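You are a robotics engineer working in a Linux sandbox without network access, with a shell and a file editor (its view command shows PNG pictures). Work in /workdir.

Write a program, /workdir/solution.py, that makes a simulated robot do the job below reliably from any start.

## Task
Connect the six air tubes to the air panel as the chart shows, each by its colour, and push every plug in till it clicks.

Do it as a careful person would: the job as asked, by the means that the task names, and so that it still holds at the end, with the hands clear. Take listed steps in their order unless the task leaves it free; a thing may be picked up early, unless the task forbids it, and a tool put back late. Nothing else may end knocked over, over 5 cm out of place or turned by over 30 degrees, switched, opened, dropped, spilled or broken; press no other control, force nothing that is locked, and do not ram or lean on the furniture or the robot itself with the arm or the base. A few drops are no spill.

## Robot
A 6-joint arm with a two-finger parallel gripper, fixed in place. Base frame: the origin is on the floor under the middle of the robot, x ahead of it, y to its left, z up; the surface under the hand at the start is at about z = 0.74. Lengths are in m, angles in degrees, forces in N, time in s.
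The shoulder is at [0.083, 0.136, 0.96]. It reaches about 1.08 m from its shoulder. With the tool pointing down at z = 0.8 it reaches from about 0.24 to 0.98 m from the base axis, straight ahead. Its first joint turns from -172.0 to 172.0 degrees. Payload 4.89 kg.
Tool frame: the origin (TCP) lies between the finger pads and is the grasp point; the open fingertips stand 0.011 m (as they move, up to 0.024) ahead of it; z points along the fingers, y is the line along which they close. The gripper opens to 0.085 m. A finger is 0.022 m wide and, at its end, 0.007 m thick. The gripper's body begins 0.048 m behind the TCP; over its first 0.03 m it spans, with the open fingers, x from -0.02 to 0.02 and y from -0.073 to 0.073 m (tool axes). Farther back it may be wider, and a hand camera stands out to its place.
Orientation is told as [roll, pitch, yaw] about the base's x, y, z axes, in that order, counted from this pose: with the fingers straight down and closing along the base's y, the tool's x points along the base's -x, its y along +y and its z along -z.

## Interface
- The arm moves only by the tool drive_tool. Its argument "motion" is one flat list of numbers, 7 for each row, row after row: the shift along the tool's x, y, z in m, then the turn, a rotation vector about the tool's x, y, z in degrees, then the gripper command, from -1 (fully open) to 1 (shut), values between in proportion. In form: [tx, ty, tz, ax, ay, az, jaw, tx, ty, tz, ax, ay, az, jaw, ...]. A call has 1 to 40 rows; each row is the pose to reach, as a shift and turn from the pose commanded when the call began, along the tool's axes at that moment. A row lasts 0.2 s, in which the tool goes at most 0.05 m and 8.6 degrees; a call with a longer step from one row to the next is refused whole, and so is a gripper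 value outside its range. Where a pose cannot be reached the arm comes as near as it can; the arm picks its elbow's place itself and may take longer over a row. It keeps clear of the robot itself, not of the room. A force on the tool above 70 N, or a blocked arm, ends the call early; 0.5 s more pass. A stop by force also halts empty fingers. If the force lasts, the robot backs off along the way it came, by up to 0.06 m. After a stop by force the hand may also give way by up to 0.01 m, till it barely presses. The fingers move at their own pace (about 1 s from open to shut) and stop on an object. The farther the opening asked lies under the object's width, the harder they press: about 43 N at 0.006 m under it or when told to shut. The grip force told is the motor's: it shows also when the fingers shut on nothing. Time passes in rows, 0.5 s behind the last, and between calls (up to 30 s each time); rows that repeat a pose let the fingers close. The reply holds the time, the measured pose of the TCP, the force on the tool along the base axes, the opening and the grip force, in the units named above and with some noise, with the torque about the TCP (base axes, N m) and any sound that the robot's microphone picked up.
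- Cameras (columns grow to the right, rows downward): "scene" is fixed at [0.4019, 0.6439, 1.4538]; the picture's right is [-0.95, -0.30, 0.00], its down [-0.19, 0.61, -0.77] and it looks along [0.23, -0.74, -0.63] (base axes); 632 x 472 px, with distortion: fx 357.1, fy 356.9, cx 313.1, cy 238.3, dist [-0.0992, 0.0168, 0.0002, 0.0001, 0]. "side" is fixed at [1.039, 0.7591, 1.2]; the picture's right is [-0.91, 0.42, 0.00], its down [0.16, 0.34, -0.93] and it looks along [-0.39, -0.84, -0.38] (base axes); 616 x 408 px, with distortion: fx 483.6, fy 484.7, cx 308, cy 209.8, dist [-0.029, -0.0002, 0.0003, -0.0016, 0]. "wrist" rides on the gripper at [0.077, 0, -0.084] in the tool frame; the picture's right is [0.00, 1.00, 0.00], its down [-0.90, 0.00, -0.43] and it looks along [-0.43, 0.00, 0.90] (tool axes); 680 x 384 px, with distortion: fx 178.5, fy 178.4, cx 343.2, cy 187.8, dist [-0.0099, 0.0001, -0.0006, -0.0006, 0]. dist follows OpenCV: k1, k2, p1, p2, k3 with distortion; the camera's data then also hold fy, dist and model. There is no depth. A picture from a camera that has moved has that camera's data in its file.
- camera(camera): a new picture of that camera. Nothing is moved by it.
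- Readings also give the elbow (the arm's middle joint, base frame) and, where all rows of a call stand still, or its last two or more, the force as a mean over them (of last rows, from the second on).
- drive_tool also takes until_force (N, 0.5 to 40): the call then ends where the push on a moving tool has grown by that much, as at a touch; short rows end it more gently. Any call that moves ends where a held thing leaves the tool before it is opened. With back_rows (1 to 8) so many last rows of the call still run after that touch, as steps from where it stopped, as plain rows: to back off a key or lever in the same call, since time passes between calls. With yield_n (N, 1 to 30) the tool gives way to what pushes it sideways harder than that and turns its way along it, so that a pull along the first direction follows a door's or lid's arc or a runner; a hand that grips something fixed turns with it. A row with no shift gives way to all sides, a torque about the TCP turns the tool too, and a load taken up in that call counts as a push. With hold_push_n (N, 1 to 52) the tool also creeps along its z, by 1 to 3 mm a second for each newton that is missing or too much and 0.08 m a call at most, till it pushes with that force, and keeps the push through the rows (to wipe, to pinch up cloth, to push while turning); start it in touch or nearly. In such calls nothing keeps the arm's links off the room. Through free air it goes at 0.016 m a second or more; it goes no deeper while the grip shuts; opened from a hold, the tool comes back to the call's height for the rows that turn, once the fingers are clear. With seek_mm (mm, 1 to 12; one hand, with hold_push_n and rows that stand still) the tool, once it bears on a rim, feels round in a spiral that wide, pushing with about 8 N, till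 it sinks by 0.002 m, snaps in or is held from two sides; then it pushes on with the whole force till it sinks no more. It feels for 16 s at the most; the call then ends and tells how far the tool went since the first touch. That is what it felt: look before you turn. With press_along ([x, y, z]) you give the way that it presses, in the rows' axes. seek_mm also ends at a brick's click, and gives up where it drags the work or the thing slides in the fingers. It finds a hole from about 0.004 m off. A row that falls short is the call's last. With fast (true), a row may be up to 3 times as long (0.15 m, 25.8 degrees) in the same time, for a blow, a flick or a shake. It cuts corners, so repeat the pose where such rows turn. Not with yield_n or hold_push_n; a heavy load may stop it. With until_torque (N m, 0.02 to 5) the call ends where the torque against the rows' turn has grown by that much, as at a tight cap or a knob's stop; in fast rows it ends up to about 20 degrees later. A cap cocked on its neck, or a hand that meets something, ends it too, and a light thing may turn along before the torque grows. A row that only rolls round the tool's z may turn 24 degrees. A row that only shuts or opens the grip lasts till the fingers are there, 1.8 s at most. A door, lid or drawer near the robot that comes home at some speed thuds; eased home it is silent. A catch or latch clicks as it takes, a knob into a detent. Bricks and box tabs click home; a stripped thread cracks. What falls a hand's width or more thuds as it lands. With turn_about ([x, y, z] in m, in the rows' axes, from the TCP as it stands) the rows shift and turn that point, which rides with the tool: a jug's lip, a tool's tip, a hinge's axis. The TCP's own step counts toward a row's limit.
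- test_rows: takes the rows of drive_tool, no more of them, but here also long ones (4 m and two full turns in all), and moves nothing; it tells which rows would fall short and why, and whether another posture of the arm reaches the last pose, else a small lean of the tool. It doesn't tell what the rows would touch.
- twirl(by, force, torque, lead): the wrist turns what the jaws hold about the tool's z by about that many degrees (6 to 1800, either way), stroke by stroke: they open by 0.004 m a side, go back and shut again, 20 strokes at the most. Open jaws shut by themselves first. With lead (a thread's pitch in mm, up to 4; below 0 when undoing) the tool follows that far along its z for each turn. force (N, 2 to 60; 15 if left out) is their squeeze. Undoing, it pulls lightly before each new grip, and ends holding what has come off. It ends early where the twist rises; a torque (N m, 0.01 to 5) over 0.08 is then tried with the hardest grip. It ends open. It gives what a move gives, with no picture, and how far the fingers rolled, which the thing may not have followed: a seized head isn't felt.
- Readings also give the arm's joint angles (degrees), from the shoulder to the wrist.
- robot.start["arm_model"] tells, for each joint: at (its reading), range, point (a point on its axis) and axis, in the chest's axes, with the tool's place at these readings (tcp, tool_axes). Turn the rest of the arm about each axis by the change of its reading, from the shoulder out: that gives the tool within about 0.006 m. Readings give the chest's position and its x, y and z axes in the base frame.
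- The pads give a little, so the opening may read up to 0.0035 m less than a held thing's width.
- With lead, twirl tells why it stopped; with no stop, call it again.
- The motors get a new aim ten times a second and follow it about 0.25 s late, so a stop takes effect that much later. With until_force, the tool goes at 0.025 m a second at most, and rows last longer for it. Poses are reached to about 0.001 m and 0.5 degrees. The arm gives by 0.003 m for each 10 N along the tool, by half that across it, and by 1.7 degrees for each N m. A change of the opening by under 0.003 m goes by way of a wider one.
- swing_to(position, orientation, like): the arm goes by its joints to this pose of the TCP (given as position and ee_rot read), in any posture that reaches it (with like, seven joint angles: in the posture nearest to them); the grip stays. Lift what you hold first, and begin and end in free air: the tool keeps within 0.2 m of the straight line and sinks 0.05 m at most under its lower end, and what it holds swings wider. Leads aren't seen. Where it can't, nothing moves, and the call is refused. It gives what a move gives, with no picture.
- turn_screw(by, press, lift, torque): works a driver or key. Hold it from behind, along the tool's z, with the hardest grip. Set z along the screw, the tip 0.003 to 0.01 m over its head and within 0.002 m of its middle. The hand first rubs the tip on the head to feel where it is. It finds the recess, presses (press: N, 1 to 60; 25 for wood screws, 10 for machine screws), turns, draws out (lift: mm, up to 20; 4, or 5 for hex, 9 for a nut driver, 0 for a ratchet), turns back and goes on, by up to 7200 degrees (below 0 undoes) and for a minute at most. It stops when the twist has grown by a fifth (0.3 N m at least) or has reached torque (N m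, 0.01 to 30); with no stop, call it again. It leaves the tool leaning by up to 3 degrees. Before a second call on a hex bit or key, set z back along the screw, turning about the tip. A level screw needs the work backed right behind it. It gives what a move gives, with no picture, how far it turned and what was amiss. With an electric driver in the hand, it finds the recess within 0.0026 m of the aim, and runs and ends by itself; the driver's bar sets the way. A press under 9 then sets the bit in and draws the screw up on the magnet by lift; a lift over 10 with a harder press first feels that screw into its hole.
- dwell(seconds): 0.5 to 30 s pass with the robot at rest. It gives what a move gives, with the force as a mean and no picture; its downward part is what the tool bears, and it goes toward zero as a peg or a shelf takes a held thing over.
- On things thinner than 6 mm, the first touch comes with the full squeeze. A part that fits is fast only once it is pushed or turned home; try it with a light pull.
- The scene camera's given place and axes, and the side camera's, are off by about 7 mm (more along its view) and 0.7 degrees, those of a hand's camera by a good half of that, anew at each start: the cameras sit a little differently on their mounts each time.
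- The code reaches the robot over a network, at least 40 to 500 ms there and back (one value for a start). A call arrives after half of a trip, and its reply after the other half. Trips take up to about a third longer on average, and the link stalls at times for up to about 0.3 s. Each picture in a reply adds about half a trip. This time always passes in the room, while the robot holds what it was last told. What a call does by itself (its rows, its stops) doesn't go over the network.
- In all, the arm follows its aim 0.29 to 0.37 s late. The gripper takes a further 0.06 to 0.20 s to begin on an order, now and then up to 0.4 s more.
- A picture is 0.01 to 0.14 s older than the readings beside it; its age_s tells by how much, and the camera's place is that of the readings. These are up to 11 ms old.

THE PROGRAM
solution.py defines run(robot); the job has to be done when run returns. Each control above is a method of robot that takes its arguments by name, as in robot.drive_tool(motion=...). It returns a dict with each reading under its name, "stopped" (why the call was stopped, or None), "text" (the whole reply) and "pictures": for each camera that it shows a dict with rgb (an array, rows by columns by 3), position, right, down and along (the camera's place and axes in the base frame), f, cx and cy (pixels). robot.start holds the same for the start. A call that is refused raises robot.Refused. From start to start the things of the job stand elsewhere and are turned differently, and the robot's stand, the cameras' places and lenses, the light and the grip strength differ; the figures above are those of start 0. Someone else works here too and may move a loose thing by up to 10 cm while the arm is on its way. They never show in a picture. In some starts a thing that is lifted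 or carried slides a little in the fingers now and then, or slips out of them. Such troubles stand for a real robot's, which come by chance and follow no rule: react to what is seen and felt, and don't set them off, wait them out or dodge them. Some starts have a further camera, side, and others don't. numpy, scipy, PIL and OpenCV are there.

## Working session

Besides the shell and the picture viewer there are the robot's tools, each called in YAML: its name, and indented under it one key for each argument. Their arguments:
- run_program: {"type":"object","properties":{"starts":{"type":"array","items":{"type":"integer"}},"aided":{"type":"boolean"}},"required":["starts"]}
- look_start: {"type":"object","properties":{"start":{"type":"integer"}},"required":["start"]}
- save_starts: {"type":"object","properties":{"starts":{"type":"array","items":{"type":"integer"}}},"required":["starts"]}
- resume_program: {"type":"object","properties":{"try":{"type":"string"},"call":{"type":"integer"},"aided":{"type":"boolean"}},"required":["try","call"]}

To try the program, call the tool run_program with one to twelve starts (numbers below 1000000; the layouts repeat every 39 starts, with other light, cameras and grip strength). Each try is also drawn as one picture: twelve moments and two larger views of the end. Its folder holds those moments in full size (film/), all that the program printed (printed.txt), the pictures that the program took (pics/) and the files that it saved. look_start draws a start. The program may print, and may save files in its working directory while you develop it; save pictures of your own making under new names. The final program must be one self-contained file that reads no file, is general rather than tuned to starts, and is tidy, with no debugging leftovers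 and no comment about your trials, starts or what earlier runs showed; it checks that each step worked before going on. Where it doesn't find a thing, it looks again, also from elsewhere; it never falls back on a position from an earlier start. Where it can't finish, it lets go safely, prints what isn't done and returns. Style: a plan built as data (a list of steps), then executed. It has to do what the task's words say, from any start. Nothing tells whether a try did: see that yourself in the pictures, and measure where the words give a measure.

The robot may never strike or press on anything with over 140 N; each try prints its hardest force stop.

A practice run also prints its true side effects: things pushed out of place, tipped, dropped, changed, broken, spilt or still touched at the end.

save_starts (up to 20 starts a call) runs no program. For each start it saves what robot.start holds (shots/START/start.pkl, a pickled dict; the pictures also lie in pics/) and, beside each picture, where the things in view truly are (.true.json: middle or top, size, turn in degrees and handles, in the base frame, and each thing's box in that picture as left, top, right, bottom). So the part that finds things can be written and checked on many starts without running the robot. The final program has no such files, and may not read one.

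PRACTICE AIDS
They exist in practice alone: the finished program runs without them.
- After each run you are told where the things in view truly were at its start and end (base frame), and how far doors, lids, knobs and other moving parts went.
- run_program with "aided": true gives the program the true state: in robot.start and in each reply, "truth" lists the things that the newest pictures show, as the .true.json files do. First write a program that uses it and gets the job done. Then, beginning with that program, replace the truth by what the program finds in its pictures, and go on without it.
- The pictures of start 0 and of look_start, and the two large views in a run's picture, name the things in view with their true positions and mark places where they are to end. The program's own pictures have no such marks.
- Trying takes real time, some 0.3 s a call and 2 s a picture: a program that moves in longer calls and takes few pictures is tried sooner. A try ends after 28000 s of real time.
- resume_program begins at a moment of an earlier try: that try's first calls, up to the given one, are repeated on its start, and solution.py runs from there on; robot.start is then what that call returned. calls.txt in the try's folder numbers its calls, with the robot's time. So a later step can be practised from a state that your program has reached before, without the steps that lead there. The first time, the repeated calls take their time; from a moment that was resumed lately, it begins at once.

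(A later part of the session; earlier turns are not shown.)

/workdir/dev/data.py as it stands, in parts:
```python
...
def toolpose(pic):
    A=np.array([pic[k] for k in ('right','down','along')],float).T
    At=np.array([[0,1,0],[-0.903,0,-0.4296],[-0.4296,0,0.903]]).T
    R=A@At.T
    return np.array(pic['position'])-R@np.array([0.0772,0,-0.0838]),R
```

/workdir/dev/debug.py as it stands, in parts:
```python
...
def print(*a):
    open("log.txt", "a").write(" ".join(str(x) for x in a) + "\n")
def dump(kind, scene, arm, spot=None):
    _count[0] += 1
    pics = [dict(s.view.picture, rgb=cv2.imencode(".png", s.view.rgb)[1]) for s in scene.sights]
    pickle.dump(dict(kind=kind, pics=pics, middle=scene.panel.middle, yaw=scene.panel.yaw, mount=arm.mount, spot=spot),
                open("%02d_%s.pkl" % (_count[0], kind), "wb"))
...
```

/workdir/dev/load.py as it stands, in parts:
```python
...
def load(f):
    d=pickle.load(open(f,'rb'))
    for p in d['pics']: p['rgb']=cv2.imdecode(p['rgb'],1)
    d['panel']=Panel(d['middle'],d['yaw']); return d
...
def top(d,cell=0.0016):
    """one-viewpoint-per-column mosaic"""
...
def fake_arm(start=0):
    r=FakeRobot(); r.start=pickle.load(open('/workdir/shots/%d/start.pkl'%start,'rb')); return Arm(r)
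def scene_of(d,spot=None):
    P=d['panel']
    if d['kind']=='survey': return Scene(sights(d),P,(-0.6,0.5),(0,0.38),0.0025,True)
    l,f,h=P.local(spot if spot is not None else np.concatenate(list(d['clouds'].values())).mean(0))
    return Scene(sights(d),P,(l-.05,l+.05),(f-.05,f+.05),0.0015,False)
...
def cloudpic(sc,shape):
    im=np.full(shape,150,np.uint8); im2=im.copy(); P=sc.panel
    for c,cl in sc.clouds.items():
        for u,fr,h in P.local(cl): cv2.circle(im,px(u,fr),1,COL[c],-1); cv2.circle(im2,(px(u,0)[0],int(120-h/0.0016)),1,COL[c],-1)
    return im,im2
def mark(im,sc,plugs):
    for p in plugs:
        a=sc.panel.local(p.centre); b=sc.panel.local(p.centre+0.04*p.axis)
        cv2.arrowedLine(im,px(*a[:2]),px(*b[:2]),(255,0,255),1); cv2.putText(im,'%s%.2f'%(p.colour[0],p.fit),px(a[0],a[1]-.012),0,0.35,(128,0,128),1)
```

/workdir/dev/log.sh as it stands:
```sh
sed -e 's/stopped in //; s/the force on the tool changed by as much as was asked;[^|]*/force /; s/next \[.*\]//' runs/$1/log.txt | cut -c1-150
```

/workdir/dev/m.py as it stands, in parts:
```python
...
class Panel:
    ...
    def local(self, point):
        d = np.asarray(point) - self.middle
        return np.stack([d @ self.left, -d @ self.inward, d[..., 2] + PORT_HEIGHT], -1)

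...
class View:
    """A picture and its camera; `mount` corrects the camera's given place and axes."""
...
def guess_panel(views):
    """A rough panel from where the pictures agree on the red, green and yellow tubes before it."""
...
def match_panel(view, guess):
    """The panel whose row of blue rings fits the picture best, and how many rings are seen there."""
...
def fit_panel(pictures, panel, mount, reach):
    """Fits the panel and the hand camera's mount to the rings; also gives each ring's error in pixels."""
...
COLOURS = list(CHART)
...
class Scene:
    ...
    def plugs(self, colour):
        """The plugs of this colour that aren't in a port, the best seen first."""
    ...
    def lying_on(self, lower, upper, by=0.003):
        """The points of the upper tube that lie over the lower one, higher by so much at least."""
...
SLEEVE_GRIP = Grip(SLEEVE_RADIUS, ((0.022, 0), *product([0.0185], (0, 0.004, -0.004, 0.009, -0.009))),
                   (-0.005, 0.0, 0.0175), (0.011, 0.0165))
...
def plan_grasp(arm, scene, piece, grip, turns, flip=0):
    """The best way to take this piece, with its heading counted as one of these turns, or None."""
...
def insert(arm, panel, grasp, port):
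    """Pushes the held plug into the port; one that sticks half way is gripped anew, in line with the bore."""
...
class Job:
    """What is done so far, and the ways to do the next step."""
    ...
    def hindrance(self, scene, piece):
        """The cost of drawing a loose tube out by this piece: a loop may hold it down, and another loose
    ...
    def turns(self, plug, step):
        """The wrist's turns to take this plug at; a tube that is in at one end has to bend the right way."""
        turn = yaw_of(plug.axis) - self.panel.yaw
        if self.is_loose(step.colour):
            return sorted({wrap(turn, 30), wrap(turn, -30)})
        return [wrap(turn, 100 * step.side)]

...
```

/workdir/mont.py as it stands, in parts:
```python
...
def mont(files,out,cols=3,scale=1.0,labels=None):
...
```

```bash
cd /workdir; md5sum solution.py; ls runs/046_start415/pics | head -80 | tr '\n' ' '; echo; sed -n 1,90p runs/046_start415/calls.txt | tr '\n' ';' | cut -c1-2500; cat mont.py; cat dev/load.py; cat dev/t22.py; ls runs | grep -E "start(25|64|103|142|181|220|259|298)$"
```

```text
fe0c3cf23c95526e8f914d00bea3d0a6  solution.py
000_scene.json 000_scene.png 000_side.json 000_side.png 000_wrist.json 000_wrist.png 003_wrist.json 003_wrist.png 006_wrist.json 006_wrist.png 008_wrist.json 008_wrist.png 011_wrist.json 011_wrist.png 013_wrist.json 013_wrist.png 016_wrist.json 016_wrist.png 018_wrist.json 018_wrist.png 021_wrist.json 021_wrist.png 023_wrist.json 023_wrist.png 027_wrist.json 027_wrist.png 029_wrist.json 029_wrist.png 032_wrist.json 032_wrist.png 034_wrist.json 034_wrist.png 037_wrist.json 037_wrist.png 039_wrist.json 039_wrist.png 042_wrist.json 042_wrist.png 044_wrist.json 044_wrist.png 047_wrist.json 047_wrist.png 049_wrist.json 049_wrist.png 052_wrist.json 052_wrist.png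 054_wrist.json 054_wrist.png 057_wrist.json 057_wrist.png 059_wrist.json 059_wrist.png 070_wrist.json 070_wrist.png 072_wrist.json 072_wrist.png 075_wrist.json 075_wrist.png 077_wrist.json 077_wrist.png 080_wrist.json 080_wrist.png 082_wrist.json 082_wrist.png 084_wrist.json 084_wrist.png 087_wrist.json 087_wrist.png 090_wrist.json 090_wrist.png 092_wrist.json 092_wrist.png 095_wrist.json 095_wrist.png 097_wrist.json 097_wrist.png 099_wrist.json 099_wrist.png 102_wrist.json 102_wrist.png 
1 2.8 s drive_tool;2 4.5 s drive_tool;3 4.8 s camera;4 7.8 s drive_tool;5 8.1 s camera;6 10.5 s drive_tool;7 10.8 s camera;8 13.7 s drive_tool;9 13.9 s camera;10 17.9 s drive_tool;11 18.2 s camera;12 21.1 s drive_tool;13 21.4 s camera;14 24.8 s drive_tool;15 25.0 s camera;16 29.0 s drive_tool;17 29.3 s camera;18 32.2 s drive_tool;19 32.5 s camera;20 33.3 s test_rows;21 36.9 s drive_tool;22 37.1 s camera;23 39.9 s drive_tool;24 40.1 s camera;25 42.7 s drive_tool;26 42.9 s camera;27 46.9 s drive_tool;28 47.2 s camera;29 49.7 s drive_tool;30 50.0 s camera;31 52.5 s drive_tool;32 52.8 s camera;33 55.5 s drive_tool;34 55.8 s camera;35 58.4 s drive_tool;36 58.6 s camera;37 62.8 s drive_tool;38 63.0 s camera;39 65.6 s drive_tool;40 65.8 s camera;41 73.5 s drive_tool;42 73.8 s camera;43 76.1 s drive_tool;44 76.4 s camera;45 78.8 s drive_tool;46 79.0 s camera;47 81.2 s drive_tool;48 81.5 s camera;49 84.0 s drive_tool;50 87.1 s drive_tool;51 90.6 s drive_tool;52 92.4 s drive_tool;53 94.0 s drive_tool;54 95.5 s drive_tool;55 98.7 s drive_tool;56 98.9 s camera;57 101.5 s drive_tool;58 101.7 s camera;59 104.5 s drive_tool;60 104.7 s camera;61 108.9 s drive_tool;62 109.2 s camera;63 111.7 s drive_tool;64 112.0 s camera;65 114.5 s drive_tool;66 114.8 s camera;67 117.3 s drive_tool;68 117.6 s camera;69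 120.1 s drive_tool;70 120.4 s camera;71 124.5 s drive_tool;72 124.8 s camera;73 127.4 s drive_tool;74 127.6 s camera;75 136.4 s drive_tool;76 136.6 s camera;77 139.0 s drive_tool;78 139.3 s camera;79 141.7 s drive_tool;80 141.9 s camera;81 144.1 s drive_tool;82 144.3 s camera;83 146.6 s drive_tool;84 149.7 s drive_tool;85 153.1 s drive_tool;86 154.8 s drive_tool;87 177.4 s drive_tool;88 185.2 s drive_tool;89 194.2 s drive_tool;90 195.3 s drive_tool;
import cv2,sys,numpy as np
def mont(files,out,cols=3,scale=1.0,labels=None):
    ims=[cv2.imread(f) if isinstance(f,str) else f for f in files]
    h=max(i.shape[0] for i in ims);w=max(i.shape[1] for i in ims)
    rows=(len(ims)+cols-1)//cols
    M=np.zeros((rows*h,cols*w,3),np.uint8)
    for k,i in enumerate(ims):
        i=i.copy()
        if labels: cv2.putText(i,str(labels[k]),(3,16),0,0.55,(255,0,255),2)
        M[k//cols*h:k//cols*h+i.shape[0],k%cols*w:k%cols*w+i.shape[1]]=i
    if scale!=1: M=cv2.resize(M,None,fx=scale,fy=scale,interpolation=cv2.INTER_AREA if scale<1 else cv2.INTER_CUBIC)
    cv2.imwrite(out,M)
import sys,glob,pickle; sys.path.insert(0,'/workdir/dev'); sys.path.insert(0,'/workdir')
from m import *; from data import toolpose; from mont import mont
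np.set_printoptions(precision=1,suppress=True,linewidth=160)
def load(f):
    d=pickle.load(open(f,'rb'))
    for p in d['pics']: p['rgb']=cv2.imdecode(p['rgb'],1)
    d['panel']=Panel(d['middle'],d['yaw']); return d
def sights(d): return [Sight(View(p,d['mount']),d['panel'],*toolpose(p)) for p in d['pics']]
def gmask(v):
    t,R=toolpose(v.picture); op=np.ones(v.rgb.shape[:2],np.float32)
    for o in GRIPPER_OUTLINES: cv2.fillConvexPoly(op,cv2.convexHull(v.project(np.r_[o,np.multiply(o,(1,-1,1))]@R.T+t).astype(np.int32)),0)
    return op
def top(d,cell=0.0016):
    """one-viewpoint-per-column mosaic"""
    P=d['panel']; front,left=np.meshgrid(np.arange(-0.03,0.37,cell),np.arange(0.48,-0.52,-cell),indexing='ij')
    pts=P.point(left,front,0.012); acc=np.zeros(pts.shape);W=np.zeros(pts.shape[:2])
    for p in d['pics']:
        v=View(p,d['mount']); im=v.sample(np.dstack([p['rgb'].astype(np.float32),gmask(v)]),pts)
        w=(im[...,3]>0.99)/np.linalg.norm(pts-v.origin,axis=-1)**(60)*(1 if P.local(v.origin)[1]<0.15 else 1e-30)
        acc+=im[...,:3]*w[...,None];W+=w
    return np.uint8(acc/(W[...,None]+1e-30))[...,::-1].copy()
class FakeRobot:
    def test_rows(s,motion): return {'text':'ok'}
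    def __init__(s): s.start=pickle.load(open('/workdir/shots/0/start.pkl','rb'))
def fake_arm(start=0):
    r=FakeRobot(); r.start=pickle.load(open('/workdir/shots/%d/start.pkl'%start,'rb')); return Arm(r)
def scene_of(d,spot=None):
    P=d['panel']
    if d['kind']=='survey': return Scene(sights(d),P,(-0.6,0.5),(0,0.38),0.0025,True)
    l,f,h=P.local(spot if spot is not None else np.concatenate(list(d['clouds'].values())).mean(0))
    return Scene(sights(d),P,(l-.05,l+.05),(f-.05,f+.05),0.0015,False)
COL=dict(black=(0,0,0),blue=(255,100,0),white=(255,255,255),red=(0,0,255),green=(0,160,0),yellow=(0,220,220))
def px(u,f,cell=0.0016): return (int((0.48-u)/cell),int((f+0.03)/cell))
def cloudpic(sc,shape):
    im=np.full(shape,150,np.uint8); im2=im.copy(); P=sc.panel
    for c,cl in sc.clouds.items():
        for u,fr,h in P.local(cl): cv2.circle(im,px(u,fr),1,COL[c],-1); cv2.circle(im2,(px(u,0)[0],int(120-h/0.0016)),1,COL[c],-1)
    return im,im2
def mark(im,sc,plugs):
    for p in plugs:
        a=sc.panel.local(p.centre); b=sc.panel.local(p.centre+0.04*p.axis)
        cv2.arrowedLine(im,px(*a[:2]),px(*b[:2]),(255,0,255),1); cv2.putText(im,'%s%.2f'%(p.colour[0],p.fit),px(a[0],a[1]-.012),0,0.35,(128,0,128),1)
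from load import *
import time
for a in sys.argv[1:]:
    r,k=a.split(':'); f='runs/%s/%02d_survey.pkl'%(r,int(k))
    d=load(f); sc=scene_of(d); P=d['panel']; arm=fake_arm(int(r.split('start')[1])%39); job=Job(arm,P)
    job.done={s for c in COLOURS for s in job.steps[c] if sc.in_port(c,s.port)>0.7}
    t=time.time(); plan=job.plan(sc); print(a,[s.colour[:2]+':'+s.port.split()[1] for s in plan],'%.1fs'%(time.time()-t))
    for c in COLOURS:
        st=job.open_steps(c)
        if st: print('  ',c,'rank %.1f'%job.rank(sc,c),[('R' if isinstance(g,Rake) else 'P' if g.grip is SLEEVE_GRIP else 'T','%.1f'%g.cost,str(P.local(g.piece.centre)*1000),str(P.local(g.position+g.by)*1000) if isinstance(g,Rake) else (round(g.turn),str(g.angles[:2]),str(g.hold*1000))) for g in job.ways(sc,st[0])[:2]])
008_start25
017_start64
028_start259
```

View /workdir/runs/046_start415/film.png

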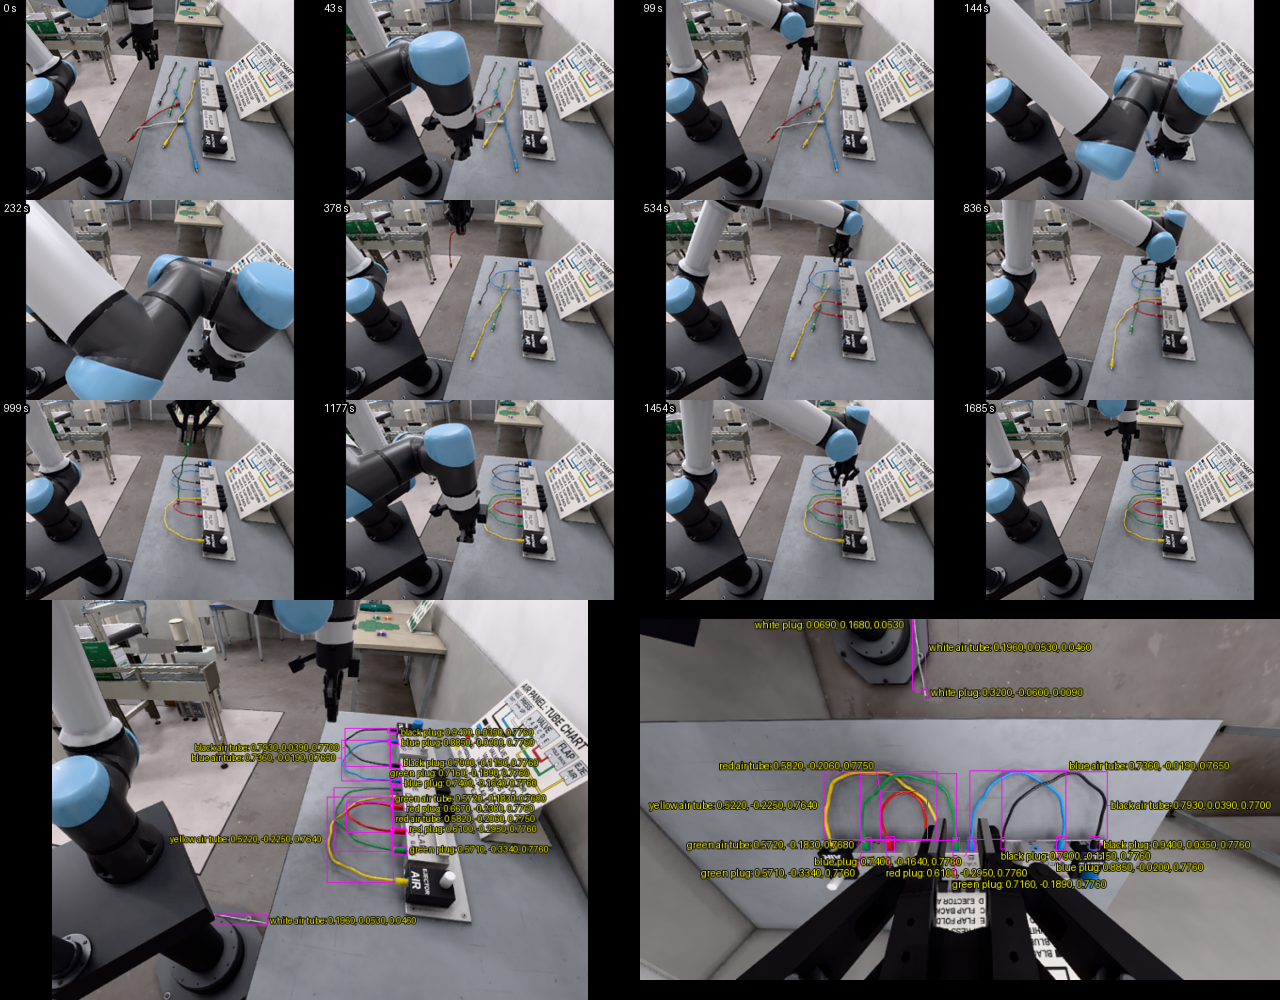

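```bash
cd /workdir; cat runs/046_start415/pics/003_wrist.json | head -c 900; echo; cat dev/data.py | head -30; cat > dev/conv.py <<'E'
"""Makes NN_survey.pkl / NN_near.pkl from the pictures of a run of the final build."""
from load import *
import json
from PIL import Image
r='runs/'+sys.argv[1]; most=int(sys.argv[2]) if len(sys.argv)>2 else 6
fs=sorted(glob.glob(r+'/pics/*_wrist.png'),key=lambda f:int(f.split('/')[-1].split('_')[0]))[1:]
def pic(f):
    d=json.load(open(f[:-3]+'json')); d['rgb']=np.array(Image.open(f).convert('RGB')); return d
calls=[l.split() for l in open(r+'/calls.txt')]
cams=[int(c[0]) for c in calls if c[3]=='camera']; kinds={int(c[0]):c[3] for c in calls}
assert len(cams)==len(fs),(len(cams),len(fs))
groups=[[0]]
for i in range(1,len(cams)):
    if sum(kinds[k]=='drive_tool' for k in range(cams[i-1],cams[i]))>2: groups.append([])
    groups[-1].append(i)
print([len(g) for g in groups])
pics=[pic(f) for f in fs[:9]]
start=[View(pic(f)) for f in glob.glob(r+'/pics/000_*.png')]
P,_=match_panel(View(pics[1]),match_panel(View(pics[0]),guess_panel(start))[0]); mount=np.zeros(6)
for n in range(3,10): P,mount,e=fit_panel(pics[2:n],P,mount,0.016)
for reach in (0.006,0.003): P,mount,e=fit_panel(pics[2:9],P,mount,reach)
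print(P.middle*1000,P.yaw,np.median(e))
groups[0]=groups[0][9:]; n=0
for g in groups[:most]:
    while g:
        k=10 if len(g)>=10 else len(g); part,g=g[:k],g[k:]; n+=1; kind='survey' if k==10 else 'near'
        ps=[pic(fs[i]) for i in part]
        spot=None
        if kind=='near':
            t=toolpose(ps[-1])[0]; spot=np.r_[t[:2],P.table_z+0.007]
        for p in ps: p['rgb']=cv2.imencode('.png',p['rgb'])[1]
        pickle.dump(dict(kind=kind,pics=ps,middle=P.middle,yaw=P.yaw,mount=mount,spot=spot),open('%s/%02d_%s.pkl'%(r,n,kind),'wb')); print(n,kind,'call',cams[part[0]])
E
python3 dev/conv.py 046_start415 4; python3 dev/t22.py 046_start415:1 046_start415:3 | cut -c1-220; cat dev/seq.py
```

```text
{"position": [0.5094, 0.0297, 1.0167], "right": [0.8747, 0.4845, 0.0025], "down": [0.4157, -0.753, 0.51], "along": [0.249, -0.4451, -0.8601], "f": 178.5, "cx": 343.2, "cy": 187.8, "fy": 178.4, "dist": [-0.0099, 0.0001, -0.0006, -0.0006, 0], "model": "radial", "age_s": 0.029}
import glob,pickle,json,re,numpy as np
def surveys():
    for f in sorted(glob.glob('runs/00[78]*/survey.pkl')):
        s=int(re.search(r'start(\d+)',f).group(1)); d=pickle.load(open(f,'rb'))
        T={}
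        for g in glob.glob(f'shots/{s%39}/pics/*.true.json'):
            for t in json.load(open(g))['things']:
                if 'plug' in t['name']: T[(t['name'],tuple(t['centre']))]=t
        yield s,d,list(T.values())
def toolpose(pic):
    A=np.array([pic[k] for k in ('right','down','along')],float).T
    At=np.array([[0,1,0],[-0.903,0,-0.4296],[-0.4296,0,0.903]]).T
    R=A@At.T
    return np.array(pic['position'])-R@np.array([0.0772,0,-0.0838]),R
[23, 14, 14, 14, 14, 14, 14, 14, 14, 14, 14, 10, 10, 10, 10, 10, 10, 10, 10, 10, 10, 10, 10, 10, 10, 10]
[ 735.2 -183.6  775.2] -45.03080153616151 0.17857501407516896
1 survey call 22
2 near call 42
3 survey call 56
4 near call 76
5 survey call 100
6 near call 120
7 survey call 140
8 near call 160
046_start415:1 ['re:FOLD', 're:E', 'ye:D', 'ye:AIR', 'bl:DOWN', 'bl:B', 'bl:OUT', 'bl:P', 'gr:C', 'gr:BACK', 'wh:A', 'wh:UP'] 3.4s
   black rank -5.4 [('P', '0.0', '[-87.  221.3   5.8]', (-98, '[0. 0.]', '[-5.   0.  17.5]')), ('P', '0.0', '[346.7 164.4   5.4]', (83, '[0. 0.]', '[-5.   0.  17.5]'))]
   blue rank -15.1 [('P', '7.0', '[-393.6   27.8    6.8]', (-77, '[0. 0.]', '[-5.   0.  17.5]')), ('P', '11.9', '[ 19.8 144.2   9.3]', (109, '[ 0.  -0.4]', '[-5.   0.  17.5]'))]
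   white rank 3.6 [('T', '48.3', '[-239.5  221.6   17.6]', (-163, '[ 0.  -9.5]', '[ 0.  0. 14.]')), ('T', '48.9', '[-233.9  203.9   19.7]', (-163, '[ 0.  -4.4]', '[ 0.  0. 14.]'))]
   red rank -22.7 [('P', '5.0', '[-82.1 126.4   8.8]', (44, '[0.  4.1]', '[-5.   0.  17.5]'))]
   green rank 2.4 [('P', '5.4', '[279.9  98.2   6.1]', (82, '[0. 0.]', '[-5.   0.  17.5]')), ('P', '95.3', '[-146.2  158.1    6. ]', (-96, '[0. 0.]', '[-5.   0.  17.5]'))]
   yellow rank -18.6 [('P', '0.0', '[-320.4  157.1    6.4]', (-111, '[0. 0.]', '[-5.   0.  17.5]')), ('P', '1.6', '[131.4  28.9   6.8]', (80, '[-10.   0.]', '[-5.  0. 20.]'))]
046_start415:3 ['re:FOLD', 're:E', 'bl:DOWN', 'bl:B', 'ye:D', 'ye:AIR', 'bl:OUT', 'bl:P', 'wh:A', 'wh:UP', 'gr:C', 'gr:BACK'] 3.3s
   black rank -2.5 [('P', '4.8', '[347.1 164.5   5.6]', (82, '[0. 0.]', '[-5.   0.  17.5]')), ('P', '11.5', '[-86.6 221.4   6.3]', (-98, '[0. 0.]', '[-5.   0.  17.5]'))]
   blue rank -15.5 [('P', '7.0', '[-392.7   27.9    7.3]', (-77, '[0. 0.]', '[-5.   0.  17.5]')), ('P', '18.1', '[ 20.3 143.3   9.3]', (108, '[ 0.  -0.4]', '[-5.   0.  17.5]'))]
   white rank 0.4 [('T', '42.8', '[-237.9  216.4   18.5]', (-165, '[ 0.  -6.2]', '[ 0.  0. 14.]')), ('T', '51.7', '[-241.4  227.2   16.3]', (-161, '[ 18.  -13.5]', '[ 0.   0.  14.7]'))]
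   red rank -22.6 [('P', '5.1', '[-82.2 126.7   8.8]', (45, '[0.  3.5]', '[-5.   0.  17.5]'))]
   green rank 3.2 [('P', '6.7', '[279.2  98.2   5.8]', (80, '[0. 0.]', '[-5.   0.  17.5]')), ('P', '97.2', '[-145.1  160.1    6. ]', (-96, '[0. 0.]', '[-1.   0.  17.5]'))]
   yellow rank -13.8 [('P', '7.5', '[131.6  28.1   6.5]', (80, '[-10.   0.]', '[-5.  0. 20.]')), ('P', '35.4', '[-320.5  158.     7. ]', (-112, '[0. 0.]', '[-5.   0.  17.5]'))]
from load import *
fs=sorted(glob.glob('runs/%s/*_survey.pkl'%sys.argv[1]))
if len(sys.argv)>2: fs=[f for f in fs if str(int(f.split('/')[-1].split('_')[0])) in sys.argv[2:]]
mont([top(load(f)) for f in fs],'view/a.png',cols=3,labels=[f.split('/')[-1][:3] for f in fs])
```

```bash
cd /workdir; python3 - <<'E'
import sys; sys.path.insert(0,'dev')
from load import *
ims=[]
for k in (1,3,5):
    d=load('runs/046_start415/%02d_survey.pkl'%k); t=top(d); 
    if k<5:
        sc=scene_of(d); a,b=cloudpic(sc,t.shape); mark(a,sc,[p for c in COLOURS for p in sc.plugs(c)]); ims+=[t,a]
    else: ims.append(t)
d=load('runs/046_start415/04_near.pkl'); print(d['panel'].local(d['spot'])*1000)
d=load('runs/046_start415/03_survey.pkl')
ims.append(d['pics'][0]['rgb'][:256,30:655,::-1].copy())
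mont(ims,'view/a.png',cols=2)
for k in range(10): print(d['panel'].local(np.array(d['pics'][k]['position']))*1000)
E
sh dev/log.sh 028_start259 | head -24 | cut -c1-150; sh dev/log.sh 017_start64 | head -16 | cut -c1-150
```

```text
[-387.8   28.9    7. ]
[ 19.4 282.5 264.1]
[-178.8  283.5  262.8]
[-379.6  284.1  264.4]
[-412.3   28.7  248.8]
[-212.8   32.   250.4]
[-13.   26.2 249.1]
[187.   35.5 252.8]
[386.9  27.1 247.3]
[419.6 283.4 262.5]
[219.7 284.3 261.8]
01 white VALVE A call 40  
   pick plug [-200.1  100.6   10.6] fit 1.04 turn 17 pitch 11.2 cost 13.1 rp [-18.   11.2] open 18.5 [ 4.   0.  20.9]
   push False [-0.4 15.1 -0.8] roll -0 w 14.2
   regrip
   push True [-0.7 12.6  0.8] roll 1 w 13.7
03 white PRESS UP call 88  
   pick plug [112.8 330.9 -35.2] fit 1.12 turn 163 pitch 36.1 cost 0.0 rp [ 0.  36.1] open 22.0 [-5.   0.  17.5]
   push True [-0.5 11.9 -0. ] roll -0 w 13.5
05 red FLAP FOLD call 128  
   pick plug [-90.4 132.5   8.6] fit 0.98 turn 22 pitch 4.7 cost 3.6 rp [  0.  -17.3] open 18.5 [-1.   0.  18.7]
   push True [-0.4 12.   1.4] roll -0 w 13.8
07 red VALVE E call 171  
   pick plug [-106.5  305.3   -8. ] fit 0.96 turn 164 pitch 16.1 cost 9.6 rp [28.  16.1] open 18.5 [-1.   0.  17.5]
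   push True [-0.5 13.3  1.5] roll -1 w 14.2
09 yellow VALVE D call 211  
   pick plug [-323.7  152.8    7.4] fit 1.00 turn -111 pitch -1.5 cost 0.4 rp [0. 0.] open 22.0 [-5.   0.  17.5]
   push True [-0.6 13.3  0.6] roll -1 w 13.6
11 yellow EJECTOR AIR call 256  
   pick plug [-417.7  193.5    7.1] fit 1.01 turn -84 pitch -1.1 cost 0.0 rp [0. 0.] open 22.0 [-5.   0.  17.5]
   push True [-0.7 12.1  0.9] roll -0 w 13.5
13 blue PRESS DOWN call 298  
   pick plug [-396.    27.     7.7] fit 1.06 turn -69 pitch -0.6 cost 0.0 rp [0. 0.] open 22.0 [-5.   0.  17.5]
   push True [-0.5 13.3  0.7] roll -1 w 14.0
15 blue VALVE B call 342  
01 red FLAP FOLD call 38  
   pick plug [-81.9 126.    8.4] fit 1.00 turn 46 pitch 3.0 cost 3.3 rp [-10.   0.] open 18.5 [-5.   0.  19.7]
     ! call 49 ['pick', 'pick'] row 11: force | heard None F [0.8 0.6 1.4] [-82.9 132.3  30.3]
FLAP FOLD: the fingers don't get round the red plug
03 white VALVE A call 73  
   pick plug [-200.    99.5   10.9] fit 0.98 turn 17 pitch 10.0 cost 10.7 rp [-18.  10.] open 18.5 [ 4.   0.  20.4]
   push False [ 0.2 15.8 -0.8] roll 0 w 13.9
   regrip
   push True [ 0.9 11.6  0.7] roll 0 w 13.7
05 white PRESS UP call 122  
   pick plug [295.  169.9  10.2] fit 0.84 turn 82 pitch 1.0 cost 1.8 rp [10.  1.] open 22.0 [-5.   0.  17.5]
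   push True [ 0.3 12.6  3.9] roll 0 w 14.4
07 yellow VALVE D call 162  
   pick plug [-322.   152.9    6.7] fit 1.00 turn -111 pitch -1.2 cost 0.0 rp [0. 0.] open 22.0 [-5.   0.  17.5]
   push True [ 0.3 12.6  0.1] roll -0 w 13.6
09 yellow EJECTOR AIR call 206  
```

View /workdir/view/a.png

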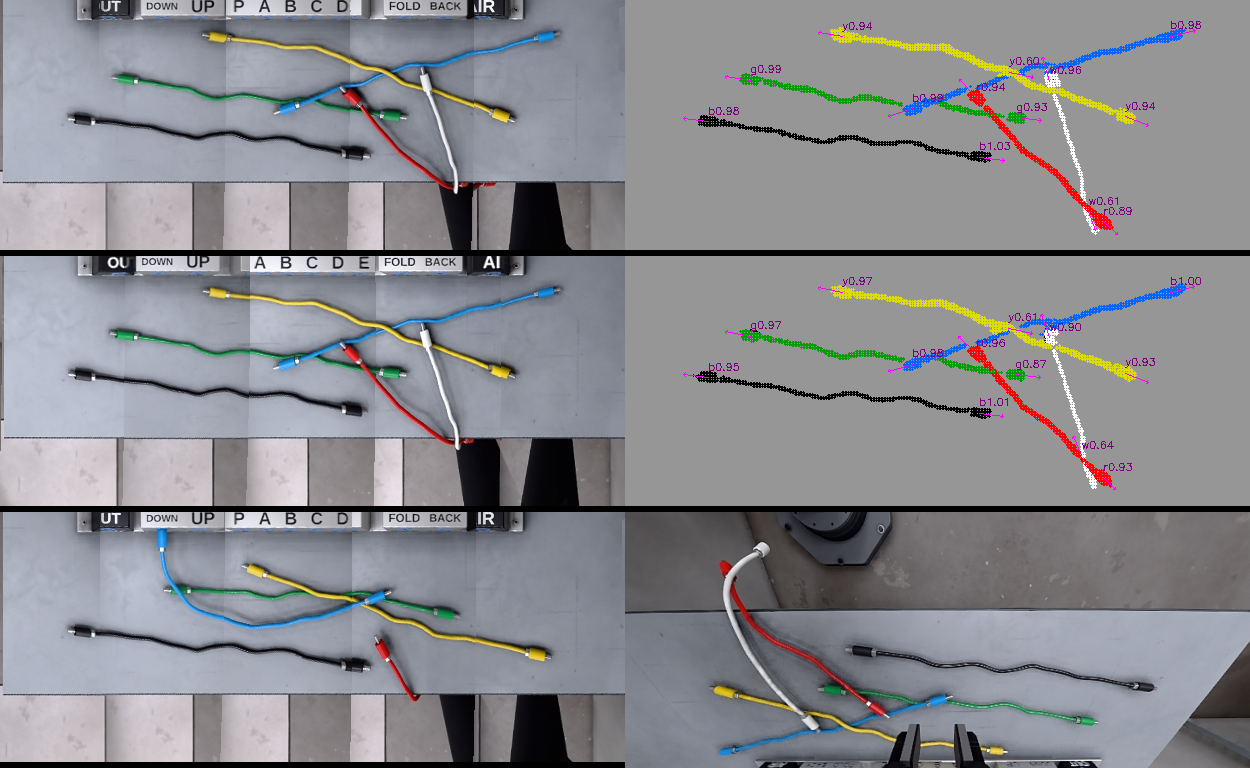

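```bash
cd /workdir; cat dev/t49.py; cat dev/t43.py; cat > dev/t50.py <<'E'
from load import *
for a in sys.argv[1:]:
    r,k=a.split(':'); d=load('runs/%s/%02d_survey.pkl'%(r,int(k))); sc=scene_of(d); P=d['panel']; arm=fake_arm(int(r.split('start')[1])%39); job=Job(arm,P)
    print(a)
    for c in ('white','red','blue'):
        st=job.steps[c][0]
        for p in sc.plugs(c):
            g=plan_grasp(arm,sc,p,SLEEVE_GRIP,job.turns(p,st))
            print(' ',c,P.local(p.centre)*1000,'fit %.2f'%p.fit,'grasp',g and round(g.cost,1),'hind %.1f'%job.hindrance(sc,p))
        for o in COLOURS:
            if o!=c:
                A=sc.lying_on(c,o);B=sc.lying_on(c,o,by=-0.002);C=sc.lying_on(c,o,by=-1)
                if len(C): print('     ',o,'on',c,len(A),len(B),len(C),P.local(C).mean(0)*1000, len(A) and P.local(A).mean(0)*1000)
E
python3 dev/t50.py 046_start415:1 046_start415:3 028_start259:1 017_start64:1
```

```text
from load import *
for a in sys.argv[1:]:
    r,k=a.split(':'); d=load('runs/%s/%02d_survey.pkl'%(r,int(k))); sc=scene_of(d); P=d['panel']
    for c in COLOURS:
        for o in COLOURS:
            if o!=c and len(on:=sc.lying_on(c,o))>=5:
                print(a,o,'on',c,len(on),np.percentile(P.local(on)[:,0],(10,35,50,90))*1000,[np.percentile(np.linalg.norm(on-p.centre,axis=1),(10,35))*1000 for p in sc.plugs(c)])
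from load import *
import m,m_old,re
def desc(P,w): return '%s %s %.1f %s'%(w.piece.colour,'R' if hasattr(w,'by') else 'P' if w.grip.radius>0.005 else 'T',w.cost,np.round(P.local(w.piece.centre)[:2]*1000))
for r in sys.argv[1:]:
    log=open('runs/%s/log.txt'%r).read(); seen=set()
    arm=fake_arm(int(r.split('start')[1])%39)
    for k,c in re.findall(r'^(\d\d) (\w+) ',log,re.M):
        if c in seen or len(seen)>=5: continue
        seen.add(c)
        d=load('runs/%s/%s_survey.pkl'%(r,k)); sc=scene_of(d); P=d['panel']
        out=[]
        for M in (m_old,m):
            job=M.Job(arm,P); job.done={s for c in COLOURS for s in job.steps[c] if sc.in_port(c,s.port)>0.7}
            st=job.plan(sc)[0]; w=job.ways(sc,st); out.append(w[0] if w else None)
        if out[0] and out[1] and (np.linalg.norm(out[0].piece.centre-out[1].piece.centre)>0.01 or out[1].cost>14): print(r,k,desc(P,out[0]),'->',desc(P,out[1]),flush=True)
046_start415:1
  white [-199.7  100.3   12.4] fit 0.96 grasp 0.1 hind 114.8
  white [-261.7  309.1  -18.4] fit 0.61 grasp None hind 105.3
      blue on white 16 16 16 [-199.5   86.9   17.8] [-199.5   86.9   17.8]
      red on white 12 12 79 [-258.3  301.7  -22. ] [-273.3  324.1  -41.9]
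      yellow on white 0 0 14 [-203.4  113.3    2.1] 0
  red [-82.1 126.4   8.8] fit 0.94 grasp 0.2 hind 4.8
  red [-285.9  324.9  -53.4] fit 0.89 grasp None hind 86.2
      blue on red 0 2 2 [-87.5 111.    5.7] 0
      white on red 60 64 71 [-257.5  302.8  -15.8] [-255.7  298.6   -9.9]
      green on red 0 0 15 [-96.7 152.2   4.1] 0
  blue [ 19.8 144.2   9.3] fit 0.99 grasp 0.0 hind 11.9
  blue [-393.6   27.8    6.8] fit 0.98 grasp 0.0 hind 7.0
      black on blue 0 0 1 [-202.5   83.5    1. ] 0
      white on blue 0 0 38 [-201.1   90.8   11.2] 0
      green on blue 0 0 15 [-28.  136.3   2.9] 0
      yellow on blue 39 55 55 [-135.5   87.7    8.4] [-129.    86.3   10.4]
046_start415:3
  white [-199.   100.8   12.8] fit 0.90 grasp 0.7 hind 115.4
  white [-250.   289.2   -5.7] fit 0.64 grasp None hind 84.3
      black on white 0 0 19 [-194.6   97.4    2.6] 0
      blue on white 22 22 22 [-197.    90.2   22.7] [-197.    90.2   22.7]
      red on white 13 15 35 [-264.6  310.5  -31.8] [-275.8  325.4  -44.5]
      yellow on white 0 0 9 [-195.3  111.8    2.4] 0
  red [-82.2 126.7   8.8] fit 0.96 grasp 0.3 hind 4.8
  red [-285.6  324.9  -53.3] fit 0.93 grasp None hind 94.7
      blue on red 0 4 4 [-86.9 111.6   8.8] 0
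      white on red 22 22 29 [-259.1  304.3  -20.6] [-255.8  297.2  -11.1]
      green on red 0 0 23 [-97.9 153.5   3.4] 0
  blue [-392.7   27.9    7.3] fit 1.00 grasp 0.0 hind 7.0
  blue [ 20.3 143.3   9.3] fit 0.98 grasp 0.0 hind 18.1
      black on blue 0 0 13 [-194.6   95.6    2.2] 0
      white on blue 0 0 46 [-199.    93.9   13. ] 0
      red on blue 0 2 2 [-87.5 118.5   2.6] 0
      green on blue 0 0 11 [-28.2 136.2   3. ] 0
      yellow on blue 56 56 56 [-124.1   87.2   12.8] [-124.1   87.2   12.8]
028_start259:1
  white [-199.7  100.1   13.3] fit 0.96 grasp 0.2 hind 0.0
      blue on white 2 2 2 [-195.    86.    18.2] [-195.    86.    18.2]
      red on white 5 7 72 [-257.1  299.9  -20.6] [-274.   323.5  -40. ]
      yellow on white 0 0 22 [-195.3  112.6    4.3] 0
  red [-81.7 125.9   8.9] fit 0.93 grasp 0.3 hind 4.8
  red [-285.8  324.8  -53.1] fit 0.91 grasp None hind 86.7
      white on red 52 57 63 [-258.2  304.3  -17.6] [-256.1  300.   -11.4]
      green on red 0 0 8 [-95.3 150.4   2.2] 0
  blue [ 20.1 144.1   9.2] fit 1.00 grasp 0.0 hind 13.5
  blue [-393.4   27.8    6.8] fit 0.98 grasp 0.0 hind 7.0
      black on blue 0 0 1 [-202.5   83.5    1. ] 0
      white on blue 0 0 5 [-205.5   88.5    7.3] 0
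      green on blue 0 0 11 [-27.3 135.3   2.4] 0
      yellow on blue 49 49 49 [-127.4   86.4   11.8] [-127.4   86.4   11.8]
017_start64:1
  white [-199.3  100.5   12.4] fit 0.96 grasp 0.2 hind 0.0
  white [-250.   289.8   -5.8] fit 0.64 grasp None hind 0.0
  white [-271.6  328.4  -48.9] fit 0.62 grasp 2.4 hind 0.0
      blue on white 2 3 3 [-195.8   85.2   17.7] [-195.    86.    18.2]
      red on white 4 5 59 [-254.4  297.3  -17.7] [-274.4  326.   -43. ]
      yellow on white 0 0 15 [-200.   114.2    3.1] 0
  red [-82.  126.4   8.7] fit 0.93 grasp 0.3 hind 4.8
  red [-286.   325.4  -53.4] fit 0.90 grasp None hind 85.9
      white on red 41 41 45 [-256.5  301.2  -14.1] [-255.1  298.4   -9.8]
      green on red 0 0 12 [-95.8 151.4   2.6] 0
  blue [ 20.2 144.    8.6] fit 0.97 grasp 0.0 hind 14.1
  blue [-393.4   27.7    6.7] fit 0.97 grasp 0.0 hind 6.9
      white on blue 0 0 4 [-206.3   88.5    7.2] 0
      green on blue 0 0 13 [-27.7 136.    2. ] 0
      yellow on blue 27 27 27 [-126.5   86.9   12.3] [-126.5   86.9   12.3]
```

```bash
cd /workdir; cat > dev/t51.py <<'E'
from load import *
import os
for f in sorted(glob.glob('runs/0[1-9][0-9]_start*/01_survey.pkl')):
    r=f.split('/')[1]
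    if int(r[:3])<17: continue
    out='cache/first_%s.pkl'%r
    if os.path.exists(out): continue
    try:
        d=load(f); sc=scene_of(d)
        pickle.dump(dict(clouds=sc.clouds,middle=d['middle'],yaw=d['yaw'],plugs={c:[tuple(p) for p in sc.plugs(c)] for c in COLOURS}),open(out,'wb'))
    except Exception as e: print(r,e)
E
timeout 560 python3 dev/t51.py; ls cache/first_* | wc -l
```

```text
101
```

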